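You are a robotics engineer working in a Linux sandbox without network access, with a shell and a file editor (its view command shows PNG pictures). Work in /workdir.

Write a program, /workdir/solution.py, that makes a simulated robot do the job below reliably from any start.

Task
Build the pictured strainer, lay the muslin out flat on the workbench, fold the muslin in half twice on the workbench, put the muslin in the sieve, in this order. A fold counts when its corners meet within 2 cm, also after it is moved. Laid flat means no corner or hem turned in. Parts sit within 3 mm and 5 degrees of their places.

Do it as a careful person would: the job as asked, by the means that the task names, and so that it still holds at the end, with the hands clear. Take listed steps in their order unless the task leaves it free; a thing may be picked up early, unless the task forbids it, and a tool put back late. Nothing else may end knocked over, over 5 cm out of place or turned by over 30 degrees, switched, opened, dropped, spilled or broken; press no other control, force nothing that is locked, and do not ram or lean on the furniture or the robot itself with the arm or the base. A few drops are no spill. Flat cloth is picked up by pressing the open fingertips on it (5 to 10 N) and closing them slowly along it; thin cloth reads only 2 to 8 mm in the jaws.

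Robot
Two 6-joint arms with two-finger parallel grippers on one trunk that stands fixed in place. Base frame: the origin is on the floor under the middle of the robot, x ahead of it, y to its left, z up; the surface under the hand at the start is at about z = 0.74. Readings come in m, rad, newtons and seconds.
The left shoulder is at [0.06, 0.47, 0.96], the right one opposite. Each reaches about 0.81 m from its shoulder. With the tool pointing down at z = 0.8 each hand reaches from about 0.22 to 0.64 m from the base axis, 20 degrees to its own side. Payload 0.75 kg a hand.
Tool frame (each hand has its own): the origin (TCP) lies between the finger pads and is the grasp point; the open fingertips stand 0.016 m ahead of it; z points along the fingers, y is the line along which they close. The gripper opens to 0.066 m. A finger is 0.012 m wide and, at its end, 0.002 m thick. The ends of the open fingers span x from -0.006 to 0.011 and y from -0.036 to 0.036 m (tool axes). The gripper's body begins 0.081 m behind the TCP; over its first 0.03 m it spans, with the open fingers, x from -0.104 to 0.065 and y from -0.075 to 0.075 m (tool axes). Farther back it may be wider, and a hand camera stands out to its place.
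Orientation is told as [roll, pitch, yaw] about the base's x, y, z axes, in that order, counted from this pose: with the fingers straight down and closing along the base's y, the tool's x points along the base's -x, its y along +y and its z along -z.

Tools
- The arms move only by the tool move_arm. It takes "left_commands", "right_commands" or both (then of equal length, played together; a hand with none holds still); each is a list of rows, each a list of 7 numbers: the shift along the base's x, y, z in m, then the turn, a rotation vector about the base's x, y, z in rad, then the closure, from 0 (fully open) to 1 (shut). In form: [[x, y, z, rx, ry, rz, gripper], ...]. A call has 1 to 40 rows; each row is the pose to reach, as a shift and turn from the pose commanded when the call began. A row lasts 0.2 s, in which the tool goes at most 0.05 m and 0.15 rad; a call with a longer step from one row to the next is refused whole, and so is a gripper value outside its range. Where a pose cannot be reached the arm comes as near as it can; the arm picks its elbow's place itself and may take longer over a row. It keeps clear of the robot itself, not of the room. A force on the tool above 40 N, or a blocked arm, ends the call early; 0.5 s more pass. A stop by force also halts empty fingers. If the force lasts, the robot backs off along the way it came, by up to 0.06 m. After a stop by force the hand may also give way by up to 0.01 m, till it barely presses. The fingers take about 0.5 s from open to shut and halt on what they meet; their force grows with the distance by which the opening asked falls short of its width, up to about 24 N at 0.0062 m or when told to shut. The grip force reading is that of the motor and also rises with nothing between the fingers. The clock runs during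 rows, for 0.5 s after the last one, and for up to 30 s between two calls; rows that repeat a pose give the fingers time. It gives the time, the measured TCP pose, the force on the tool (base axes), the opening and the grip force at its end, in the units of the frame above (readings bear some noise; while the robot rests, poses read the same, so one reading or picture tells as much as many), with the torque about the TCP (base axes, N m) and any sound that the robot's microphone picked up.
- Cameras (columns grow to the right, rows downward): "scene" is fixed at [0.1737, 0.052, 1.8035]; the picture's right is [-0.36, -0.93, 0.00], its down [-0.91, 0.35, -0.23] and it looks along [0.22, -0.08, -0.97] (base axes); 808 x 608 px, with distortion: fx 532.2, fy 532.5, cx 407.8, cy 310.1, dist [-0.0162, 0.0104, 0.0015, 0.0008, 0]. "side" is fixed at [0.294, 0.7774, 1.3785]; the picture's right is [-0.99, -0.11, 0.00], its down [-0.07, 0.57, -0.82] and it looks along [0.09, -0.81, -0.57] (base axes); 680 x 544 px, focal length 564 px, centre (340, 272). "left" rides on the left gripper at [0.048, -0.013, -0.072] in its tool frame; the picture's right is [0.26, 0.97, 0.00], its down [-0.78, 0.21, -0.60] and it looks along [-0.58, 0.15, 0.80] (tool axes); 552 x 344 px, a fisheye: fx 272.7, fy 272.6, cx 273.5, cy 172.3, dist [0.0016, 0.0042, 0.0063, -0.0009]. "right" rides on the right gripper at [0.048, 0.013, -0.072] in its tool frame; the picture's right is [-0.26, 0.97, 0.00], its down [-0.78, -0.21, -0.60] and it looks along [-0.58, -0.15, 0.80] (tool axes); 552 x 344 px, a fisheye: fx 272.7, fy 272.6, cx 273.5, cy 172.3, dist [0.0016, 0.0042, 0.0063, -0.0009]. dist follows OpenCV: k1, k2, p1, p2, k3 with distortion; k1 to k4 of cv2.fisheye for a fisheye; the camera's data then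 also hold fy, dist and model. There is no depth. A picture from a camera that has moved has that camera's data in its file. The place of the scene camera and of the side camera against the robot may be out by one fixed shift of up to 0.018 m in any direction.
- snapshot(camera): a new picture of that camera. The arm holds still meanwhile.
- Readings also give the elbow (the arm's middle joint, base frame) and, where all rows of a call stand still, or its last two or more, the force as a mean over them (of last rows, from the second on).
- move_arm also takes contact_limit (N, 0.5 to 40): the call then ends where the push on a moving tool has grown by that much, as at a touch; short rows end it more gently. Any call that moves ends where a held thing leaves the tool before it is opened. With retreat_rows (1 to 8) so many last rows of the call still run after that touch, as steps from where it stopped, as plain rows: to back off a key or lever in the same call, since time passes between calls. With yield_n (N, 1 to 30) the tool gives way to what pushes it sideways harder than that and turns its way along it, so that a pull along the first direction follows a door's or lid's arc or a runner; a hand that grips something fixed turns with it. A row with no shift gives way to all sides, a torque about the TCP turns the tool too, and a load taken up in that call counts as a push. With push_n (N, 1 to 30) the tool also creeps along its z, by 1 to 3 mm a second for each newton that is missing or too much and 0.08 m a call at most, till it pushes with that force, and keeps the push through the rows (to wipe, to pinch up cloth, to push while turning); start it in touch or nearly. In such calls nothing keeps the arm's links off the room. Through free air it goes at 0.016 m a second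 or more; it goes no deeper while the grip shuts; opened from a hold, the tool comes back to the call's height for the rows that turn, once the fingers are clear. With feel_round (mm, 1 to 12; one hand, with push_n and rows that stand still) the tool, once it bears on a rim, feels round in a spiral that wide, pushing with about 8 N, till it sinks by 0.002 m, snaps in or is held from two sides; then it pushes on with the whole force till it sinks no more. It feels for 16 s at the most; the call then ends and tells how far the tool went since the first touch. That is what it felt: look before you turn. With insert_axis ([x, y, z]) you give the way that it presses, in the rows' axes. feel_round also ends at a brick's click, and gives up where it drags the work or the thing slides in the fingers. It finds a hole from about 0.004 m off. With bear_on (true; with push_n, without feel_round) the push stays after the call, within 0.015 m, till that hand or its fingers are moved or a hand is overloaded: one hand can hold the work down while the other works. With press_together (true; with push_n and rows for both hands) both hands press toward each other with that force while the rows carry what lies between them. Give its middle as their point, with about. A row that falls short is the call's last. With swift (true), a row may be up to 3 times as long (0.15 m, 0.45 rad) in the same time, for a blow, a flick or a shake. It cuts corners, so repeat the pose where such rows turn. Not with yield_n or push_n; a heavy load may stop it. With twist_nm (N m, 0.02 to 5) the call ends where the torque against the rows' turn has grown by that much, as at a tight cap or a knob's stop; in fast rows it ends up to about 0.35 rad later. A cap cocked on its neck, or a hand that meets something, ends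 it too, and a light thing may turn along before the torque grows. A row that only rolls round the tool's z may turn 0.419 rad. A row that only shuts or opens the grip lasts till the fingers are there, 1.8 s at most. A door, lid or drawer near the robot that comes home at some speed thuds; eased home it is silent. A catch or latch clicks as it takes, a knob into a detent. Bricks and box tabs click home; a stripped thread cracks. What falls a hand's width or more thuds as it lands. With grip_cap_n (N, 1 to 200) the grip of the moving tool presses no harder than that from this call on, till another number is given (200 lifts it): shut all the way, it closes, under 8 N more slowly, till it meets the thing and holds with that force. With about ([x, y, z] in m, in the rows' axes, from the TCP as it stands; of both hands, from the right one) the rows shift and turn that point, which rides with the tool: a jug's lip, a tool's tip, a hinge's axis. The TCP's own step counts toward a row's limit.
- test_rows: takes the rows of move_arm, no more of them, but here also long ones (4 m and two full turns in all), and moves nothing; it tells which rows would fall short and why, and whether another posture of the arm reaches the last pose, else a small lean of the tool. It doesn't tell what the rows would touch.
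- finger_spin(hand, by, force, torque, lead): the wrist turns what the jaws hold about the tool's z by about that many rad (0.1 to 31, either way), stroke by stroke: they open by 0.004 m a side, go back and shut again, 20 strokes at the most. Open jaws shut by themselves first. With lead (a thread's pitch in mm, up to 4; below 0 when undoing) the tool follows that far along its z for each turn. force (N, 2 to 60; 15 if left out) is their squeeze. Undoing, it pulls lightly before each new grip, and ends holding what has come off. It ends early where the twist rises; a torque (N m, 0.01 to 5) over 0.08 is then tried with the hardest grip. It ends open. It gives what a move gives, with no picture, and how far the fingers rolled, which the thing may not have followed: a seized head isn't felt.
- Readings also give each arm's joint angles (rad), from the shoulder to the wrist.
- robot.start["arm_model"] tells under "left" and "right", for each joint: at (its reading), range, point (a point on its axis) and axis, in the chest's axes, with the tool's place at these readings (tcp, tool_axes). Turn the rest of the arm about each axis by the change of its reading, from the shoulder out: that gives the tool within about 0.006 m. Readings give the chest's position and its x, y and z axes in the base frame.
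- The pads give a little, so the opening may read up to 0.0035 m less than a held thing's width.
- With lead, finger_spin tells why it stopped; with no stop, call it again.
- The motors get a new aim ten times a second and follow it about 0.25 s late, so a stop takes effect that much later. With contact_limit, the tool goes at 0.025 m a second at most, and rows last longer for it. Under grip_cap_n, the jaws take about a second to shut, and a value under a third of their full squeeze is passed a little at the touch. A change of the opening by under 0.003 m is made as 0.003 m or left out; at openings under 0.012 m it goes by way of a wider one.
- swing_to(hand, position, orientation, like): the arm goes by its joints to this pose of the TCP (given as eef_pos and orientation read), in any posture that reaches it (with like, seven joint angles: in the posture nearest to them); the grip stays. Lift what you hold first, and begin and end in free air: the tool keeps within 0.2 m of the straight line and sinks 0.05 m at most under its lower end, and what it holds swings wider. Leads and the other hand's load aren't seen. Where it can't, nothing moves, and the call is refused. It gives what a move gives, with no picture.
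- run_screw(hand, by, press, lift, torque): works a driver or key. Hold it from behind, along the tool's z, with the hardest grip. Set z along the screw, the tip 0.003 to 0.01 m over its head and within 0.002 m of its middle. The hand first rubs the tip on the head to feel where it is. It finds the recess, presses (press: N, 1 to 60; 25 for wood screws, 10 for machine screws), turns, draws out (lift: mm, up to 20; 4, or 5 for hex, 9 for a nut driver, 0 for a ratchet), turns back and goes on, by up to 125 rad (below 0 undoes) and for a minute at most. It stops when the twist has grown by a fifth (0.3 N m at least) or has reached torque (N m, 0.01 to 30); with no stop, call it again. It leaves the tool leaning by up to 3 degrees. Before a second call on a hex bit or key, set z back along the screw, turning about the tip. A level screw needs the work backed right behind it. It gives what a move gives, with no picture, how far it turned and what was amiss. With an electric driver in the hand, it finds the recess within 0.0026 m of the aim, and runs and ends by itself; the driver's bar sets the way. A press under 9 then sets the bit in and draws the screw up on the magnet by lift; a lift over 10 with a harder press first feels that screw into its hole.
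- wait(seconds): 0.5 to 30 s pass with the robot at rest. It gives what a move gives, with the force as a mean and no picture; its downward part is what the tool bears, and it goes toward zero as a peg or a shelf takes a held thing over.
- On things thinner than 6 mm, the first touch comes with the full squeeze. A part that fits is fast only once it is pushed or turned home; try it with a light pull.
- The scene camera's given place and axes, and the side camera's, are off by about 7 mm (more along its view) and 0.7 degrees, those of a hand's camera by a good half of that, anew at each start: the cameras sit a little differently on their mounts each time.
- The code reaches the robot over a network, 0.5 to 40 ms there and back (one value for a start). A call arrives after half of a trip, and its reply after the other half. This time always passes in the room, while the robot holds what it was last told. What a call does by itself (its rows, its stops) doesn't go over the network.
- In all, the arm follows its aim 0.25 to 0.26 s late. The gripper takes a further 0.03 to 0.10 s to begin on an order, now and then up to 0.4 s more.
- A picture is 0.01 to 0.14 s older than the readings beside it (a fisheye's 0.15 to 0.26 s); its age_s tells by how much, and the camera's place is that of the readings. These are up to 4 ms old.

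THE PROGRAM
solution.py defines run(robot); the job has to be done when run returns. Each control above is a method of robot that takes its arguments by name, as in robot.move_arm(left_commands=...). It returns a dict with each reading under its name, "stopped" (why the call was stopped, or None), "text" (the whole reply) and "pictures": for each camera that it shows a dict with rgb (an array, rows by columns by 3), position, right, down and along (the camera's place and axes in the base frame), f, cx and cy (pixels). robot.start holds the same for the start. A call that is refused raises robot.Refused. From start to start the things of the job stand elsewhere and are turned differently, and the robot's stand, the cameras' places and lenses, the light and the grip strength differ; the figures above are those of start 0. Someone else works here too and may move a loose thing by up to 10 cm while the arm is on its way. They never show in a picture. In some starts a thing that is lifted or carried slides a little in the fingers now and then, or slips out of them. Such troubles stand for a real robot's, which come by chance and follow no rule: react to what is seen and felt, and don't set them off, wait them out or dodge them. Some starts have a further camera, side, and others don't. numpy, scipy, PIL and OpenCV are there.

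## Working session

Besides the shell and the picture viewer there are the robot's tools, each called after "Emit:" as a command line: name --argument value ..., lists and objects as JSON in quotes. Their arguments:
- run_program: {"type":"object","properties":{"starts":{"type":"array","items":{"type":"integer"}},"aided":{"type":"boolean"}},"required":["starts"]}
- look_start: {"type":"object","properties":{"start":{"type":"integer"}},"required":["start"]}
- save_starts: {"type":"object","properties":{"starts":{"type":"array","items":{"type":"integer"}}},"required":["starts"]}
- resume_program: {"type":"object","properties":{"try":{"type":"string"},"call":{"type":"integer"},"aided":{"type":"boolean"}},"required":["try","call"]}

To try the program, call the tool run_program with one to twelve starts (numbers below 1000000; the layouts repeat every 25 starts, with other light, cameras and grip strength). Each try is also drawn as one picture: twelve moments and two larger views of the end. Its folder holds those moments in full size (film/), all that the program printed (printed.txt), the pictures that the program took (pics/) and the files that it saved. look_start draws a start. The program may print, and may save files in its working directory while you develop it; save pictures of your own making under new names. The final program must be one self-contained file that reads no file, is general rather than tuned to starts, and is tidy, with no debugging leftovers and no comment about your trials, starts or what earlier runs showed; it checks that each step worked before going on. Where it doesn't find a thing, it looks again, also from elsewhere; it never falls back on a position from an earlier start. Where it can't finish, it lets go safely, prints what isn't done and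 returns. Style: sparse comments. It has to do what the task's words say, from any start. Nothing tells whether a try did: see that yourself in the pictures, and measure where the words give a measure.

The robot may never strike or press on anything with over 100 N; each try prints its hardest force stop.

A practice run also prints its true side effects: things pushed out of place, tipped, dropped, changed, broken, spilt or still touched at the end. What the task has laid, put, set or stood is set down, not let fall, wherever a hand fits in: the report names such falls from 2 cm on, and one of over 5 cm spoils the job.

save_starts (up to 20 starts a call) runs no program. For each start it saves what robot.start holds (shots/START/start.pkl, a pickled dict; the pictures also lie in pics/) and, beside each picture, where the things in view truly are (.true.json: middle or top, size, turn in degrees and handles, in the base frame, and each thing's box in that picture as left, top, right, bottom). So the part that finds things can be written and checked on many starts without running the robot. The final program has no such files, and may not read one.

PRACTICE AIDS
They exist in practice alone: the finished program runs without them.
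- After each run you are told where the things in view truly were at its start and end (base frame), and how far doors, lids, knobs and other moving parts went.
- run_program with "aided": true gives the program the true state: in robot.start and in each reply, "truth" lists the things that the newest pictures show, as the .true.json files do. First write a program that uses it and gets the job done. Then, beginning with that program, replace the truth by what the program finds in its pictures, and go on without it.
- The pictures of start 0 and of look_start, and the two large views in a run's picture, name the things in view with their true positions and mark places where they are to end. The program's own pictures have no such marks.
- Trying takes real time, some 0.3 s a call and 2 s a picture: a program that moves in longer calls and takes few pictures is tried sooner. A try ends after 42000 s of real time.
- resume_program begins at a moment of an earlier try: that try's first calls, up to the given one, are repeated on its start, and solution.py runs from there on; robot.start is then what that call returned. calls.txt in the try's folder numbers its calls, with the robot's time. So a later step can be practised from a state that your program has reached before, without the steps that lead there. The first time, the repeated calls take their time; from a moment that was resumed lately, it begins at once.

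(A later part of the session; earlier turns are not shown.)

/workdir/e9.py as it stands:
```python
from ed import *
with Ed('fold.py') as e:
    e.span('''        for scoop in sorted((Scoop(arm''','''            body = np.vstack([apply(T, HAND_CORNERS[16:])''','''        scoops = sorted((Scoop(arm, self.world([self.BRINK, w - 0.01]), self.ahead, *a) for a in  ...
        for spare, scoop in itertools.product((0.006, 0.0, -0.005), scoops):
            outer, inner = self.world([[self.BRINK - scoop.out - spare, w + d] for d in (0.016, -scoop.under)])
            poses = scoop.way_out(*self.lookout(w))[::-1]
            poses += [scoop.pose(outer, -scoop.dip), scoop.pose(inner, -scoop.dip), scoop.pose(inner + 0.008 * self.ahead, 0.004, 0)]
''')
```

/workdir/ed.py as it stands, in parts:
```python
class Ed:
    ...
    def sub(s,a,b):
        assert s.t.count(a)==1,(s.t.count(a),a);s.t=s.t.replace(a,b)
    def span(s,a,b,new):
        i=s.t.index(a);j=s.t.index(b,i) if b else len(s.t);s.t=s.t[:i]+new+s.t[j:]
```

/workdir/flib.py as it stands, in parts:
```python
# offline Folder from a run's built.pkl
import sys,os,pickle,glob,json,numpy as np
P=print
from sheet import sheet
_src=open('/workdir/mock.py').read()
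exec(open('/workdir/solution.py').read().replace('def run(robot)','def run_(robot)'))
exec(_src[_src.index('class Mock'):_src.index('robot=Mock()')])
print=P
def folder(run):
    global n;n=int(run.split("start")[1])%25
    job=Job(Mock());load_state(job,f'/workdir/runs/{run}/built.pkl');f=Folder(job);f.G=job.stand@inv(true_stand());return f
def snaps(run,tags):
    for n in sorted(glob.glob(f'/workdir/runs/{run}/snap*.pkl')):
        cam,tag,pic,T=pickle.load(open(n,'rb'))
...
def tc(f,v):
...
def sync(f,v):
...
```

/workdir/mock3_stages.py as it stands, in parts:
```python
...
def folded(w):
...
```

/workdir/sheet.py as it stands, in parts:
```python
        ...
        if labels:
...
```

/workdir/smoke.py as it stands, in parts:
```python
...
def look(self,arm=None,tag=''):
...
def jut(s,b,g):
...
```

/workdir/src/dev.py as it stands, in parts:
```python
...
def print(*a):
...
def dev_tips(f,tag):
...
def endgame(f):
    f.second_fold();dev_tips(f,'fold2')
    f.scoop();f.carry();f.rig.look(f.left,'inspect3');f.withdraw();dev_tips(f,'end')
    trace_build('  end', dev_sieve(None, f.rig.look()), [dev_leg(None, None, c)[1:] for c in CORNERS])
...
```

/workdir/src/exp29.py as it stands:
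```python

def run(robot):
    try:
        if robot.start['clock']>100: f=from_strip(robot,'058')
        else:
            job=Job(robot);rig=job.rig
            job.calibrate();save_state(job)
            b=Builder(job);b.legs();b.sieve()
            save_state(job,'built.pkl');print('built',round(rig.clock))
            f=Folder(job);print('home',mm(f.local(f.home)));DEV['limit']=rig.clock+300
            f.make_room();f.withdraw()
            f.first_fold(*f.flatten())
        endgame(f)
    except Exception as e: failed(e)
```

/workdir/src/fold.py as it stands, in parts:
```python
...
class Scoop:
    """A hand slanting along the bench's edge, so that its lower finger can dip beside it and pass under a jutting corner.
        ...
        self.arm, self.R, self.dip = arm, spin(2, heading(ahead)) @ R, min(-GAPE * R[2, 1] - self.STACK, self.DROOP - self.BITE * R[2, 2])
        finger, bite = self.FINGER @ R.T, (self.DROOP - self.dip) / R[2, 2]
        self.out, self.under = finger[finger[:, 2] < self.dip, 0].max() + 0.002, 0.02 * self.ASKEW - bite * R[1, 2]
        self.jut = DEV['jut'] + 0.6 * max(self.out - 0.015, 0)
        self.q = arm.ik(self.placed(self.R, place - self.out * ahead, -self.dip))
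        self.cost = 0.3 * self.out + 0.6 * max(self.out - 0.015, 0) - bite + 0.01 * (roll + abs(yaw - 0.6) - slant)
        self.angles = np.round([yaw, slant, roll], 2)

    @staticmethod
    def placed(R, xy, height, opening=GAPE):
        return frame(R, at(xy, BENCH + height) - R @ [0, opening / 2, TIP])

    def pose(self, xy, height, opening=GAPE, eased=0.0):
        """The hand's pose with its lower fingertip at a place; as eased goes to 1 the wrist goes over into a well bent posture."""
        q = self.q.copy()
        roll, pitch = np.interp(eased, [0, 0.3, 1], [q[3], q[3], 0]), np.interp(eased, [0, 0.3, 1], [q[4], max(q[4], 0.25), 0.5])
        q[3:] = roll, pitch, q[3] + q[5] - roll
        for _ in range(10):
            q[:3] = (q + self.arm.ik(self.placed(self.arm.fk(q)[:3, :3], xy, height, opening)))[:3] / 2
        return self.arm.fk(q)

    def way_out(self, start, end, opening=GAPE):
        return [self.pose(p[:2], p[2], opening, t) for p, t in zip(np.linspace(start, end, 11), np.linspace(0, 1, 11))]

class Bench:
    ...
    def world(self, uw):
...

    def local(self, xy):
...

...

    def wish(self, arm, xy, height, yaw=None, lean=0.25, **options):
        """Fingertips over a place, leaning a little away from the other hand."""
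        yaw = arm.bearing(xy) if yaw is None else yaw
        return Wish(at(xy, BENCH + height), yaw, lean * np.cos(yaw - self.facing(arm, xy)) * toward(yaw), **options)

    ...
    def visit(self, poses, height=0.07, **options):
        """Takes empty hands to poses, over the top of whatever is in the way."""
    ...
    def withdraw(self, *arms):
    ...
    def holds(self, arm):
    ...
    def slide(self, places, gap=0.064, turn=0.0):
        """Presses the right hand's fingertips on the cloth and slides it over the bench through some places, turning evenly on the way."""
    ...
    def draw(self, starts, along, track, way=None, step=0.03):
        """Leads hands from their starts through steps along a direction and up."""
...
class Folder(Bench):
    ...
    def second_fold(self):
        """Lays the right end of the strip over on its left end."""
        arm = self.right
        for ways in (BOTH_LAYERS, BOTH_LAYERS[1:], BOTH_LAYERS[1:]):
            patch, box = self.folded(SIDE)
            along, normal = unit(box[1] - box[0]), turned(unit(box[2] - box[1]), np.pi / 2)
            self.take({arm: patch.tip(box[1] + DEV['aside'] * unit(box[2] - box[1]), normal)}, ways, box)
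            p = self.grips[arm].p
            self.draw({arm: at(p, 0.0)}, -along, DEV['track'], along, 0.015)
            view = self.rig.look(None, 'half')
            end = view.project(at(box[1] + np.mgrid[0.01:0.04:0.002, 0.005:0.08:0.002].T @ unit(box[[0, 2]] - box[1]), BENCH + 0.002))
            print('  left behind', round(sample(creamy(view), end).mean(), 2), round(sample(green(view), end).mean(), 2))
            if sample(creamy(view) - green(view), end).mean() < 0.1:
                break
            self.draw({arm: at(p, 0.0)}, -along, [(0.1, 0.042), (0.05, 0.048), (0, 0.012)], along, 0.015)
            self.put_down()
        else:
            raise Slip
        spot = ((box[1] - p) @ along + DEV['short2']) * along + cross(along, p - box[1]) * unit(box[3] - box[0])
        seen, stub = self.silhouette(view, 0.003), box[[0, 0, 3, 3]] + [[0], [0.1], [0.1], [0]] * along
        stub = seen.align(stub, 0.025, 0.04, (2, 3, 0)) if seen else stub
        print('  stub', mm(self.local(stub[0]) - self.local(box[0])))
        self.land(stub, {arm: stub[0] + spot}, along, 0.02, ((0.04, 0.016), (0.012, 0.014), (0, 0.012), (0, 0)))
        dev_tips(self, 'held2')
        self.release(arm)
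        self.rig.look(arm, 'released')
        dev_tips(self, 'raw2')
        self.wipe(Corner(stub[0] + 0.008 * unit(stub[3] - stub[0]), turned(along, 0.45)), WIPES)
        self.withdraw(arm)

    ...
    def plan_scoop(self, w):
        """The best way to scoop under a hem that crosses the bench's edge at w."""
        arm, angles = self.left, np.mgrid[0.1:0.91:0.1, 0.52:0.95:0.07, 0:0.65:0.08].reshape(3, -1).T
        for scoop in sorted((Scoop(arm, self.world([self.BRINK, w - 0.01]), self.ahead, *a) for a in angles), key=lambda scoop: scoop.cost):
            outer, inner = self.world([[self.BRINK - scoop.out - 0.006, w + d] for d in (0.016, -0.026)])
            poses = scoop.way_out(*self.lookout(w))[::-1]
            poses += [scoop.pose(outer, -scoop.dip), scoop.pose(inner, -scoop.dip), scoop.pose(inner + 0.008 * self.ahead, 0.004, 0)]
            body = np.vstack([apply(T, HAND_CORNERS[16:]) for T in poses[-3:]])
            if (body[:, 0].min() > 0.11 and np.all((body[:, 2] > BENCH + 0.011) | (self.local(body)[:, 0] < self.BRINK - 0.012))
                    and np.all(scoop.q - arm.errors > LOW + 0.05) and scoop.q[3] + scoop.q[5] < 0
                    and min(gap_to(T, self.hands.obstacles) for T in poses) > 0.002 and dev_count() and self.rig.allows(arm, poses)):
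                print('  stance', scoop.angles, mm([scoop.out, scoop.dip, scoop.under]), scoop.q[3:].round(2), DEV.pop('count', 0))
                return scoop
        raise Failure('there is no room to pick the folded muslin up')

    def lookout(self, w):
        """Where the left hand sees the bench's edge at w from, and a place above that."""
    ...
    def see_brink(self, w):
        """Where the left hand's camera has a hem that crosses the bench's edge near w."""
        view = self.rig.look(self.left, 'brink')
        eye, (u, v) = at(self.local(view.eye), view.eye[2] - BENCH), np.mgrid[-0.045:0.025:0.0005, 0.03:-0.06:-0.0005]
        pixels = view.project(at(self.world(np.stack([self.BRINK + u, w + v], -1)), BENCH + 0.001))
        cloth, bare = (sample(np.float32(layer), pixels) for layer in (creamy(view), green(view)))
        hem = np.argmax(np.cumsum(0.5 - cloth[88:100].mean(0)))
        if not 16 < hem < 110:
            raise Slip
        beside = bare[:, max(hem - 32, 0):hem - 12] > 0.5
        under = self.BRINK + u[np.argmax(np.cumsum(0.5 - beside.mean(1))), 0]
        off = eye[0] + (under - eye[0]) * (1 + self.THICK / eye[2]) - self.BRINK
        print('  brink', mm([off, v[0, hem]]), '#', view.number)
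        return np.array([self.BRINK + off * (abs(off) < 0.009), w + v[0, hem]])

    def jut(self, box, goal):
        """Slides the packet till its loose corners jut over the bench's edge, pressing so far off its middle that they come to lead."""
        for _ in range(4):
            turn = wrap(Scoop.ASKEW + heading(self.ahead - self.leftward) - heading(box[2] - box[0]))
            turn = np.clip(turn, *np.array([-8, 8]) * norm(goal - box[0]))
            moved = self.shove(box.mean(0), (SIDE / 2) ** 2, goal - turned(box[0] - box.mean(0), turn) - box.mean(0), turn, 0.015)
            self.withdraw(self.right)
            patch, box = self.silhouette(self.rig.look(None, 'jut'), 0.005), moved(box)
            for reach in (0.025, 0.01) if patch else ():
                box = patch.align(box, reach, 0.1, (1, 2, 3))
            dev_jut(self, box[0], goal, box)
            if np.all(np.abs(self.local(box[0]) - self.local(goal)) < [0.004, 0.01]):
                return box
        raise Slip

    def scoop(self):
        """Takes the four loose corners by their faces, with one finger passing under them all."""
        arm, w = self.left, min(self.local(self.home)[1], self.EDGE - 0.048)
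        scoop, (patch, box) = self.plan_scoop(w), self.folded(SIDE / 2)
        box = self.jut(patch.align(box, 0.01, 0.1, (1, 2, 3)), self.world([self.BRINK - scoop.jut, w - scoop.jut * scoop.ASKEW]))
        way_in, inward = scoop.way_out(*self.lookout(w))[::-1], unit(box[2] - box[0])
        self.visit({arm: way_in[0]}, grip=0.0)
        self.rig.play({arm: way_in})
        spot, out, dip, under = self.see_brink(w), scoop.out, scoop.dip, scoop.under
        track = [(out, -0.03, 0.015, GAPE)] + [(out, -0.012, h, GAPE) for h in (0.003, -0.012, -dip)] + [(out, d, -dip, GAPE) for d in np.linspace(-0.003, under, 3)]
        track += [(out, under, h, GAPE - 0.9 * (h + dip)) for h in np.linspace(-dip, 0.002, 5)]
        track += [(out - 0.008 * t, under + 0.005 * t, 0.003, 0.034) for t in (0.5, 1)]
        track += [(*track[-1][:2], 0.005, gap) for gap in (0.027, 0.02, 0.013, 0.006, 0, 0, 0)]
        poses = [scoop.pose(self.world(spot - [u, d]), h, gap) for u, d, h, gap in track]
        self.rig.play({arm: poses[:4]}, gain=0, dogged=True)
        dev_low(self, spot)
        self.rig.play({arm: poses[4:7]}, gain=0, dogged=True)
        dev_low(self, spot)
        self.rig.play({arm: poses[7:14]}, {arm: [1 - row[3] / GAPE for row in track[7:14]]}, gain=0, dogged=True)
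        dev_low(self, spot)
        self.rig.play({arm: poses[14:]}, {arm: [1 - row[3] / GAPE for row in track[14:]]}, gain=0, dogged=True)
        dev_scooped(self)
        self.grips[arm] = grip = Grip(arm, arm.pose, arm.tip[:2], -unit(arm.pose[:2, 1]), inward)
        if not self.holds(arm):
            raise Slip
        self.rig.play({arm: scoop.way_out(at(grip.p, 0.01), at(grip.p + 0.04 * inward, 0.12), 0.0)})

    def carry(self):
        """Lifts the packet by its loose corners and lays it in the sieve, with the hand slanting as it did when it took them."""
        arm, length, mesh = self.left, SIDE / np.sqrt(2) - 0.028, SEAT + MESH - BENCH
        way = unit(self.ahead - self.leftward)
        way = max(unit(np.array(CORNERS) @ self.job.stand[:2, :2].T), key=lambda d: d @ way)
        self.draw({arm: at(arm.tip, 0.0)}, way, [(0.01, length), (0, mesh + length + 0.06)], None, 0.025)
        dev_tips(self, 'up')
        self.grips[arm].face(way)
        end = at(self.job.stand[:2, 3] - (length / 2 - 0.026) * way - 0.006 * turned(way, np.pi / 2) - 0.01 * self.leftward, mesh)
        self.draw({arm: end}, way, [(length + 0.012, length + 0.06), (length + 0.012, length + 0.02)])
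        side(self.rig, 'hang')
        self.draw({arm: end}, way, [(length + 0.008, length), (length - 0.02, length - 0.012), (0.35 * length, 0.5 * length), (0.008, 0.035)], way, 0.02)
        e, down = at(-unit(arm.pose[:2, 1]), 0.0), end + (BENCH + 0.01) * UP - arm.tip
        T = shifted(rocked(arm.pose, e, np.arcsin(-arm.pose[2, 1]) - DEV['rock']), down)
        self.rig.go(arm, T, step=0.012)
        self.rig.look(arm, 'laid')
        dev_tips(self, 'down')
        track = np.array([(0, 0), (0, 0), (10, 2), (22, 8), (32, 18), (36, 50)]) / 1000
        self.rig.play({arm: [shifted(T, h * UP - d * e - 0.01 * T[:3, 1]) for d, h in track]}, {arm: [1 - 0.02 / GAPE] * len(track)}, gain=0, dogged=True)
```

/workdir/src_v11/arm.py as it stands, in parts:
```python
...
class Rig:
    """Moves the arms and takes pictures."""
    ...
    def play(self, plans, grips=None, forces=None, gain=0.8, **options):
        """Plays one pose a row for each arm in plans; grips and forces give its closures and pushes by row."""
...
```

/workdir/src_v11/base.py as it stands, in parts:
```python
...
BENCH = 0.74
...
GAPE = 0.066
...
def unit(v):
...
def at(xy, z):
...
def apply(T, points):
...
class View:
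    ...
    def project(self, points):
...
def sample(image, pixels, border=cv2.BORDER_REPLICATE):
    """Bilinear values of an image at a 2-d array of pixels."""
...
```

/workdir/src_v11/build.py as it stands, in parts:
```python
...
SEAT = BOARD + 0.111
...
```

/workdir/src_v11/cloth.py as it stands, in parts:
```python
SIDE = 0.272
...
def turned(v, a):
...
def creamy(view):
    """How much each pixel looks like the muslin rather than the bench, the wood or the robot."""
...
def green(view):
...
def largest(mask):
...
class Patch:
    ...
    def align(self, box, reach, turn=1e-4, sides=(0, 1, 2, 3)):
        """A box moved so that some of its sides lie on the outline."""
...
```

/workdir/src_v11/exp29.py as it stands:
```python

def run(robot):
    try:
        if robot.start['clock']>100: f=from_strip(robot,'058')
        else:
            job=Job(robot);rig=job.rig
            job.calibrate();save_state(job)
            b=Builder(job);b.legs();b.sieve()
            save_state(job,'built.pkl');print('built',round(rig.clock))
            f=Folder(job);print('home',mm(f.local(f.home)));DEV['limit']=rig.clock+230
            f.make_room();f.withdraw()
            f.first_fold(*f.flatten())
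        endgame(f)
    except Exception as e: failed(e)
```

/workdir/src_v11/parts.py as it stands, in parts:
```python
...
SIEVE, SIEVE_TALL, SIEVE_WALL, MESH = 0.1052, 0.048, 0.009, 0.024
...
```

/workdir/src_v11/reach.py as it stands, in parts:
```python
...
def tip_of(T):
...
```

```bash
cd /workdir; cat >> e9.py <<'E'
    e.sub("print('  stance', scoop.angles,","print('  stance', spare, scoop.angles,")
    e.sub('''        if not 16 < hem < 110:
            raise Slip
''','''        if not 16 < hem < 110:
            return None
''')
    e.sub('''[0.004, 0.01]):
                return box
        raise Slip
''','''[0.004, 0.01]):
                break
        return box
''')
    e.span('''    def scoop(self):''','''        track = [(out, -0.03, 0.015, GAPE)]''','''    def pick_up(self):
        w = min(self.local(self.home)[1], self.EDGE - 0.048)
        scoop = self.plan_scoop(w)
        for _ in range(3):
            patch, box = self.folded(SIDE / 2)
            box = self.jut(patch.align(box, 0.01, 0.1, (1, 2, 3)), self.world([self.BRINK - scoop.jut, w - scoop.jut * scoop.ASKEW]))
            way_out = scoop.way_out(*self.lookout(w))
            self.visit({self.left: way_out[-1]}, grip=0.0)
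            self.rig.play({self.left: way_out[::-1]})
            spot = self.see_brink(w)
            if spot is not None and self.scoop(scoop, spot, unit(box[2] - box[0])):
                return
            self.rig.play({self.left: way_out})
            self.withdraw(self.left)
            self.slide([box.mean(0) + d * self.ahead for d in (0.015, 0.085)])
            self.withdraw(self.right)
            dev_tips(self, 'back')
        raise Slip

    def scoop(self, scoop, spot, inward):
        """Takes the four loose corners by their faces, with one finger passing under them; lets go again unless it has them all."""
        arm, out, dip, under = self.left, scoop.out, scoop.dip, scoop.under
''')
    e.span('''        if not self.holds(arm):
            raise Slip
        self.rig.play({arm: scoop.way_out(at(grip.p, 0.01)''','''    def carry(self):''','''        lift = [scoop.pose(grip.p + t * t * 0.04 * inward, 0.005 + t * 0.045, 0.0) for t in (0.25, 0.5, 0.75, 1)]
        self.rig.play({arm: lift + lift[-1:]}, gain=0, dogged=True)
        if self.holds(arm) and self.cleared(self.rig.look(arm, 'lifted'), self.world(spot + np.mgrid[0.003:0.013:0.001, -0.035:-0.005:0.001].T)):
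            self.rig.play({arm: scoop.way_out(at(grip.p + 0.04 * inward, 0.05), at(grip.p + 0.05 * inward, 0.13), 0.0)})
            return True
        self.rig.play({arm: lift[::-1] + poses[-1:]}, gain=0, dogged=True)
        self.rig.play({arm: [poses[k] for k in (13, 13, 11, 1, 0)]}, {arm: [0.3] * 5}, gain=0, dogged=True)
        return False

''')
    e.span('''            end = view.project(at(box[1] + np.mgrid[0.01''','''                break
            self.draw({arm: at(p, 0.0)}, -along, [(0.1, 0.042)''','''            if self.cleared(view, box[1] + np.mgrid[0.01:0.04:0.002, 0.005:0.08:0.002].T @ unit(box[[0, 2]] - box[1])):
''')
    e.sub('''    def wish(self, arm, xy, height''','''    @staticmethod
    def cleared(view, places):
        """Whether no cloth is left on a grid of places."""
        pixels = view.project(at(places, BENCH + 0.002))
        print('  left behind', round(sample(creamy(view), pixels).mean(), 2), round(sample(green(view), pixels).mean(), 2))
        return sample(creamy(view) - green(view), pixels).mean() < 0.1

    def wish(self, arm, xy, height''')
    e.t+='''
    def in_sieve(self):
        """Whether the packet lies inside the sieve's rim, still folded."""
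        view = self.rig.look(None, 'final')
        grid = np.mgrid[-0.13:0.13:0.001, -0.13:0.13:0.001].T
        mask = largest(sample(creamy(view), view.project(at(apply(self.job.stand, at(grid, 0.0)), SEAT + MESH + 0.01))) * (np.abs(grid).max(-1) < SIEVE) > 0.5)
        print('  in sieve', mask is not None and (round(mask.sum() * 4e-6 / SIDE ** 2, 2), np.sum(mask & (np.abs(grid).max(-1) > SIEVE - 0.002))))
        return mask is not None and 0.8 < mask.sum() * 4e-6 / SIDE ** 2 < 1.2 and np.sum(mask & (np.abs(grid).max(-1) > SIEVE - 0.002)) < 60
'''
with Ed('dev.py') as e:
    e.sub("f.scoop();f.carry();","f.pick_up();f.carry();")
    e.sub("f.withdraw();dev_tips(f,'end')","f.withdraw();dev_tips(f,'end');print('DONE',f.in_sieve())")
E
python3 e9.py && ./mk.sh src/dev.py src/exp29.py && time python3 smoke.py 063_start37 && time python3 smoke.py 063_start25
```

```text
built 41
home [-216 -142]
strainer 0.69 [46 47] -2
state 58 0.23 # 19
  spread 1
  slide 2 [-63  43] 0 miss [-1  0]
  slide 2 [-2 34] 0 miss [0 2]
  pinch H0 l1.7 t32 s18 r1.7 t10 s5 # 26
  stretch [-1, 0, 0, 0, 0, 0, 0, 0] 352
  hang [215 251] f -1 0
state 107 0.65 76/41z11 94/89z1 59/32z1 16/42z1 at [ 1 34] # 28
  iron
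  slide 3 [-71  -2] 16 miss [2 1]
  slide 4 [108   0] 0 miss [1 0]
state 129 0.93 7/2z11 2/8z13 4/3z1 7/7z5 at [  7 -32] # 29
  pinch H0 l1.7 t15 s1 r1.7 t12 s5 # 33
  half [4 0] seen [  25   18   -4 -249] off [10  2  6  2] # 34
  land [2 0] [3 2]
  land [3 0] [3 2]
  land [2 0] [3 2]
  held l [ -5  19 -10] [ 2 10  5] r [-13 -12  -7] [ 4  8 15]
RAW1 151 L [-2 -7] R [-1  9] z [ 1 13 15  3] # 43
  folded [-123  -52 -195  -76] [ 7 22 27 23] [   15 -1307  -201    20]
FAIL Slip() [('run_', 2615), ('endgame', 2593), ('second_fold', 2289), ('folded', 2282)]

built 41
home [-200 -158]
strainer 0.81 [45 57] 0
state 58 0.26 # 19
  spread 1
  slide 2 [-74   7] 0 miss [-1  0]
  slide 2 [ 2 17] 0 miss [0 2]
  pinch H0 l1.7 t21 s18 r1.7 t8 s5 # 26
  stretch [0, 0, 0, 0, 0, 0, 0] 332
  hang [240 226] f 1 1
state 106 0.79 41/29z12 71/75z1 4/4z1 31/26z3 at [-4 24] # 28
  iron
  slide 3 [-67  -3] 12 miss [2 1]
  slide 4 [99  0] 0 miss [1 0]
state 128 0.86 14/3z8 66/67z11 8/7z1 6/5z4 at [ 47 -12] # 29
  wipe
  wipe
state 157 0.96 4/6z9 8/10z11 4/5z1 7/6z4 at [  4 -44] # 30
  slide 2 [-2 48] 0 miss [-1 -2]
  moved 0.26 [ 79 -16] 18
  slide 3 [-66  30] 18 miss [2 1]
  moved 0.26 [ 77 -26] 17
  slide 3 [-65  41] 17 miss [2 1]
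  moved 0.26 [ 77 -26] 17
  slide 3 [-64  41] 17 miss [2 1]
  moved 0.26 [ 78 -25] 18
  slide 3 [-65  41] 18 miss [2 1]
  moved 0.26 [ 78 -25] 18
  slide 3 [-65  41] 18 miss [2 1]
  moved 0.27 [ 78 -25] 18
  slide 3 [-65  40] 18 miss [2 1]
  moved 0.27 [ 77 -26] 17
state 239 0.98 4/4z9 8/10z11 3/5z1 7/3z4 at [-1 -5] # 38
  pinch H0 l1.7 t30 s-5 r1.7 t20 s5 # 42
  half [1 0] seen [   4  -13   14 -287] off [9 1 8 2] # 43
  land [ 2 -2] [-4  1]
  land [ 2 -1] [-7 -1]
  land [ 2 -5] [-11  -2]
  held l [-13  17 -23] [  1  20 -18] r [-23 -13 -12] [18 11 -3]
RAW1 261 L [-2 -3] R [30 23] z [ 1 15  9  1] # 52
  folded [ 3 -1  7  0] [0 0 0 5] [5 1 1 5]
  pinch B0 r1.7 t58 s0 # 55
  left behind 0.0 0.16
  stub [ 2 -7]
  land [0 4]
  land [0 3]
  land [0 4]
  land [0 3]
HELD2 280 [  7 -19] [1 5] [ 12 -37] [ 13 -60] z [ 1 11 35 14] gap 66 66 # 61
RAW2 281 [  7 -19] [-1  4] [ 5 -2] [-2  3] z [ 1 10 11 26] gap 9 25 # 63
FOLD2 298 [ 13 -18] [-1  6] [ 6 -1] [-8  6] z [ 1  6  6 10] gap 16 16 # 64
  stance 0.006 [0.4  0.94 0.08] [13 24 27] [-0.59 -0.18 -1.16] 1
  folded [ 7  3  4 11] [4 0 0 5] [10  2  2 10]
  slide 3 [-58  13] 20 miss [2 1]
  jutted [ 1 27] true [20 19] 8 # 66
  slide 3 [ 20 -11] 12 miss [-3 -1]
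  jutted [ 1 27] true [20 19] 8 # 67
  slide 3 [ 20 -11] 12 miss [-3 -1]
  jutted [ 1 27] true [20 19] 8 # 68
  slide 3 [ 20 -11] 12 miss [-3 -1]
  jutted [ 1 27] true [20 19] 8 # 69
  brink [ 7 22] # 132
  low [-14  12 -28] tips [-21 -14  -5] [-25  -9   0] [-17 -15   2] [-32  -9   7]
  low [-13 -27 -28] tips [-21 -14  -5] [-25  -9   0] [-17 -15   2] [-32  -9   7]
  low [ -4 -31  -1] tips [-21 -14  -5] [-26  -9   2] [-17 -21   3] [-31 -10  14]
  scooped 1.7 [  9  25 -20] [ 10  27 -26] [  7   7 -16] [ 13  -7 -43] # 74
  left behind 0.0 1.0
UP 362 [-13  52] [30 11] [ 41 -31] [ 41 -15] z [143 145 385 403] gap 52 264 # 76
DOWN 369 [172 101] [-6 12] [ 11 133] [  1 145] z [ 45  45 151 174] gap 145 194 # 78
END 375 [ -73 -110] [-6 11] [  6 130] [ -7 144] z [ 45  45 144 153] gap 144 180 # 80
  in sieve (np.float64(0.67), np.int64(436))
DONE False

real	0m11.085s
user	0m11.721s
sys	0m0.696s

real	0m14.756s
user	0m15.517s
sys	0m0.635s
```

```bash
cd /workdir; cat > t61.py <<'E'
from flib import *
os.makedirs('/tmp/mock_start0',exist_ok=True);os.chdir('/tmp/mock_start0')
for run in '048_start3 048_start7 048_start9 058_start35 058_start38 058_start47 063_start37 031_start20'.split():
    f=folder(run)
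    for v in snaps(run,['scene:end']):
        sync(f,v);Rig.look=lambda *a:v;P(run,f.in_sieve());break
f=folder('063_start37');Rig.allows=lambda *a:True
for ang in ((.4,.94,.08),(.6,.8,.16),(.77,.59,.35),(.3,.6,.32),(.9,.8,.48)):
    w=-.168;s=Scoop(f.left,f.world([f.BRINK,w-.01]),f.ahead,*ang);spot=np.array([f.BRINK,w]);inward=turned(unit(f.ahead-f.leftward),.35)
    p=f.world(spot-[s.out-.008,s.under+.005]);T=s.pose(p+.04*inward,.05,0.)
    v=next(snaps('063_start37',['left:']));v.pose=T@f.left.mount
    P(ang,v.project(at(f.world(spot+[[.003,-.035],[.013,-.035],[.003,-.005],[.013,-.005]]),BENCH)).round().ravel(),'tip',v.project(tip_of(T)).round(),v.project(tip_of(T)-at(.03*inward,-.008)).round())
E
python3 t61.py
```

```text
  in sieve (np.float64(1.43), np.int64(285))
048_start3 False
  in sieve (np.float64(1.05), np.int64(0))
048_start7 True
  in sieve (np.float64(0.88), np.int64(112))
048_start9 False
  in sieve (np.float64(1.04), np.int64(0))
058_start35 True
  in sieve (np.float64(1.13), np.int64(0))
058_start38 True
  in sieve (np.float64(1.06), np.int64(0))
058_start47 True
  in sieve (np.float64(1.05), np.int64(0))
063_start37 True
  in sieve (np.float64(1.1), np.int64(135))
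031_start20 False
(0.4, 0.94, 0.08) [417. 125. 400. 137. 449. 189. 429. 200.] tip [277. 126.] [320. 107.]
(0.6, 0.8, 0.16) [409. 128. 390. 136. 431. 193. 411. 199.] tip [277. 126.] [337. 126.]
(0.77, 0.59, 0.35) [376. 118. 357. 123. 391. 176. 372. 180.] tip [277. 126.] [354. 137.]
(0.3, 0.6, 0.32) [349. 105. 335. 118. 388. 149. 373. 162.] tip [277. 126.] [349.  94.]
(0.9, 0.8, 0.48) [395. 177. 375. 177. 394. 241. 373. 241.] tip [277. 126.] [342. 146.]
```

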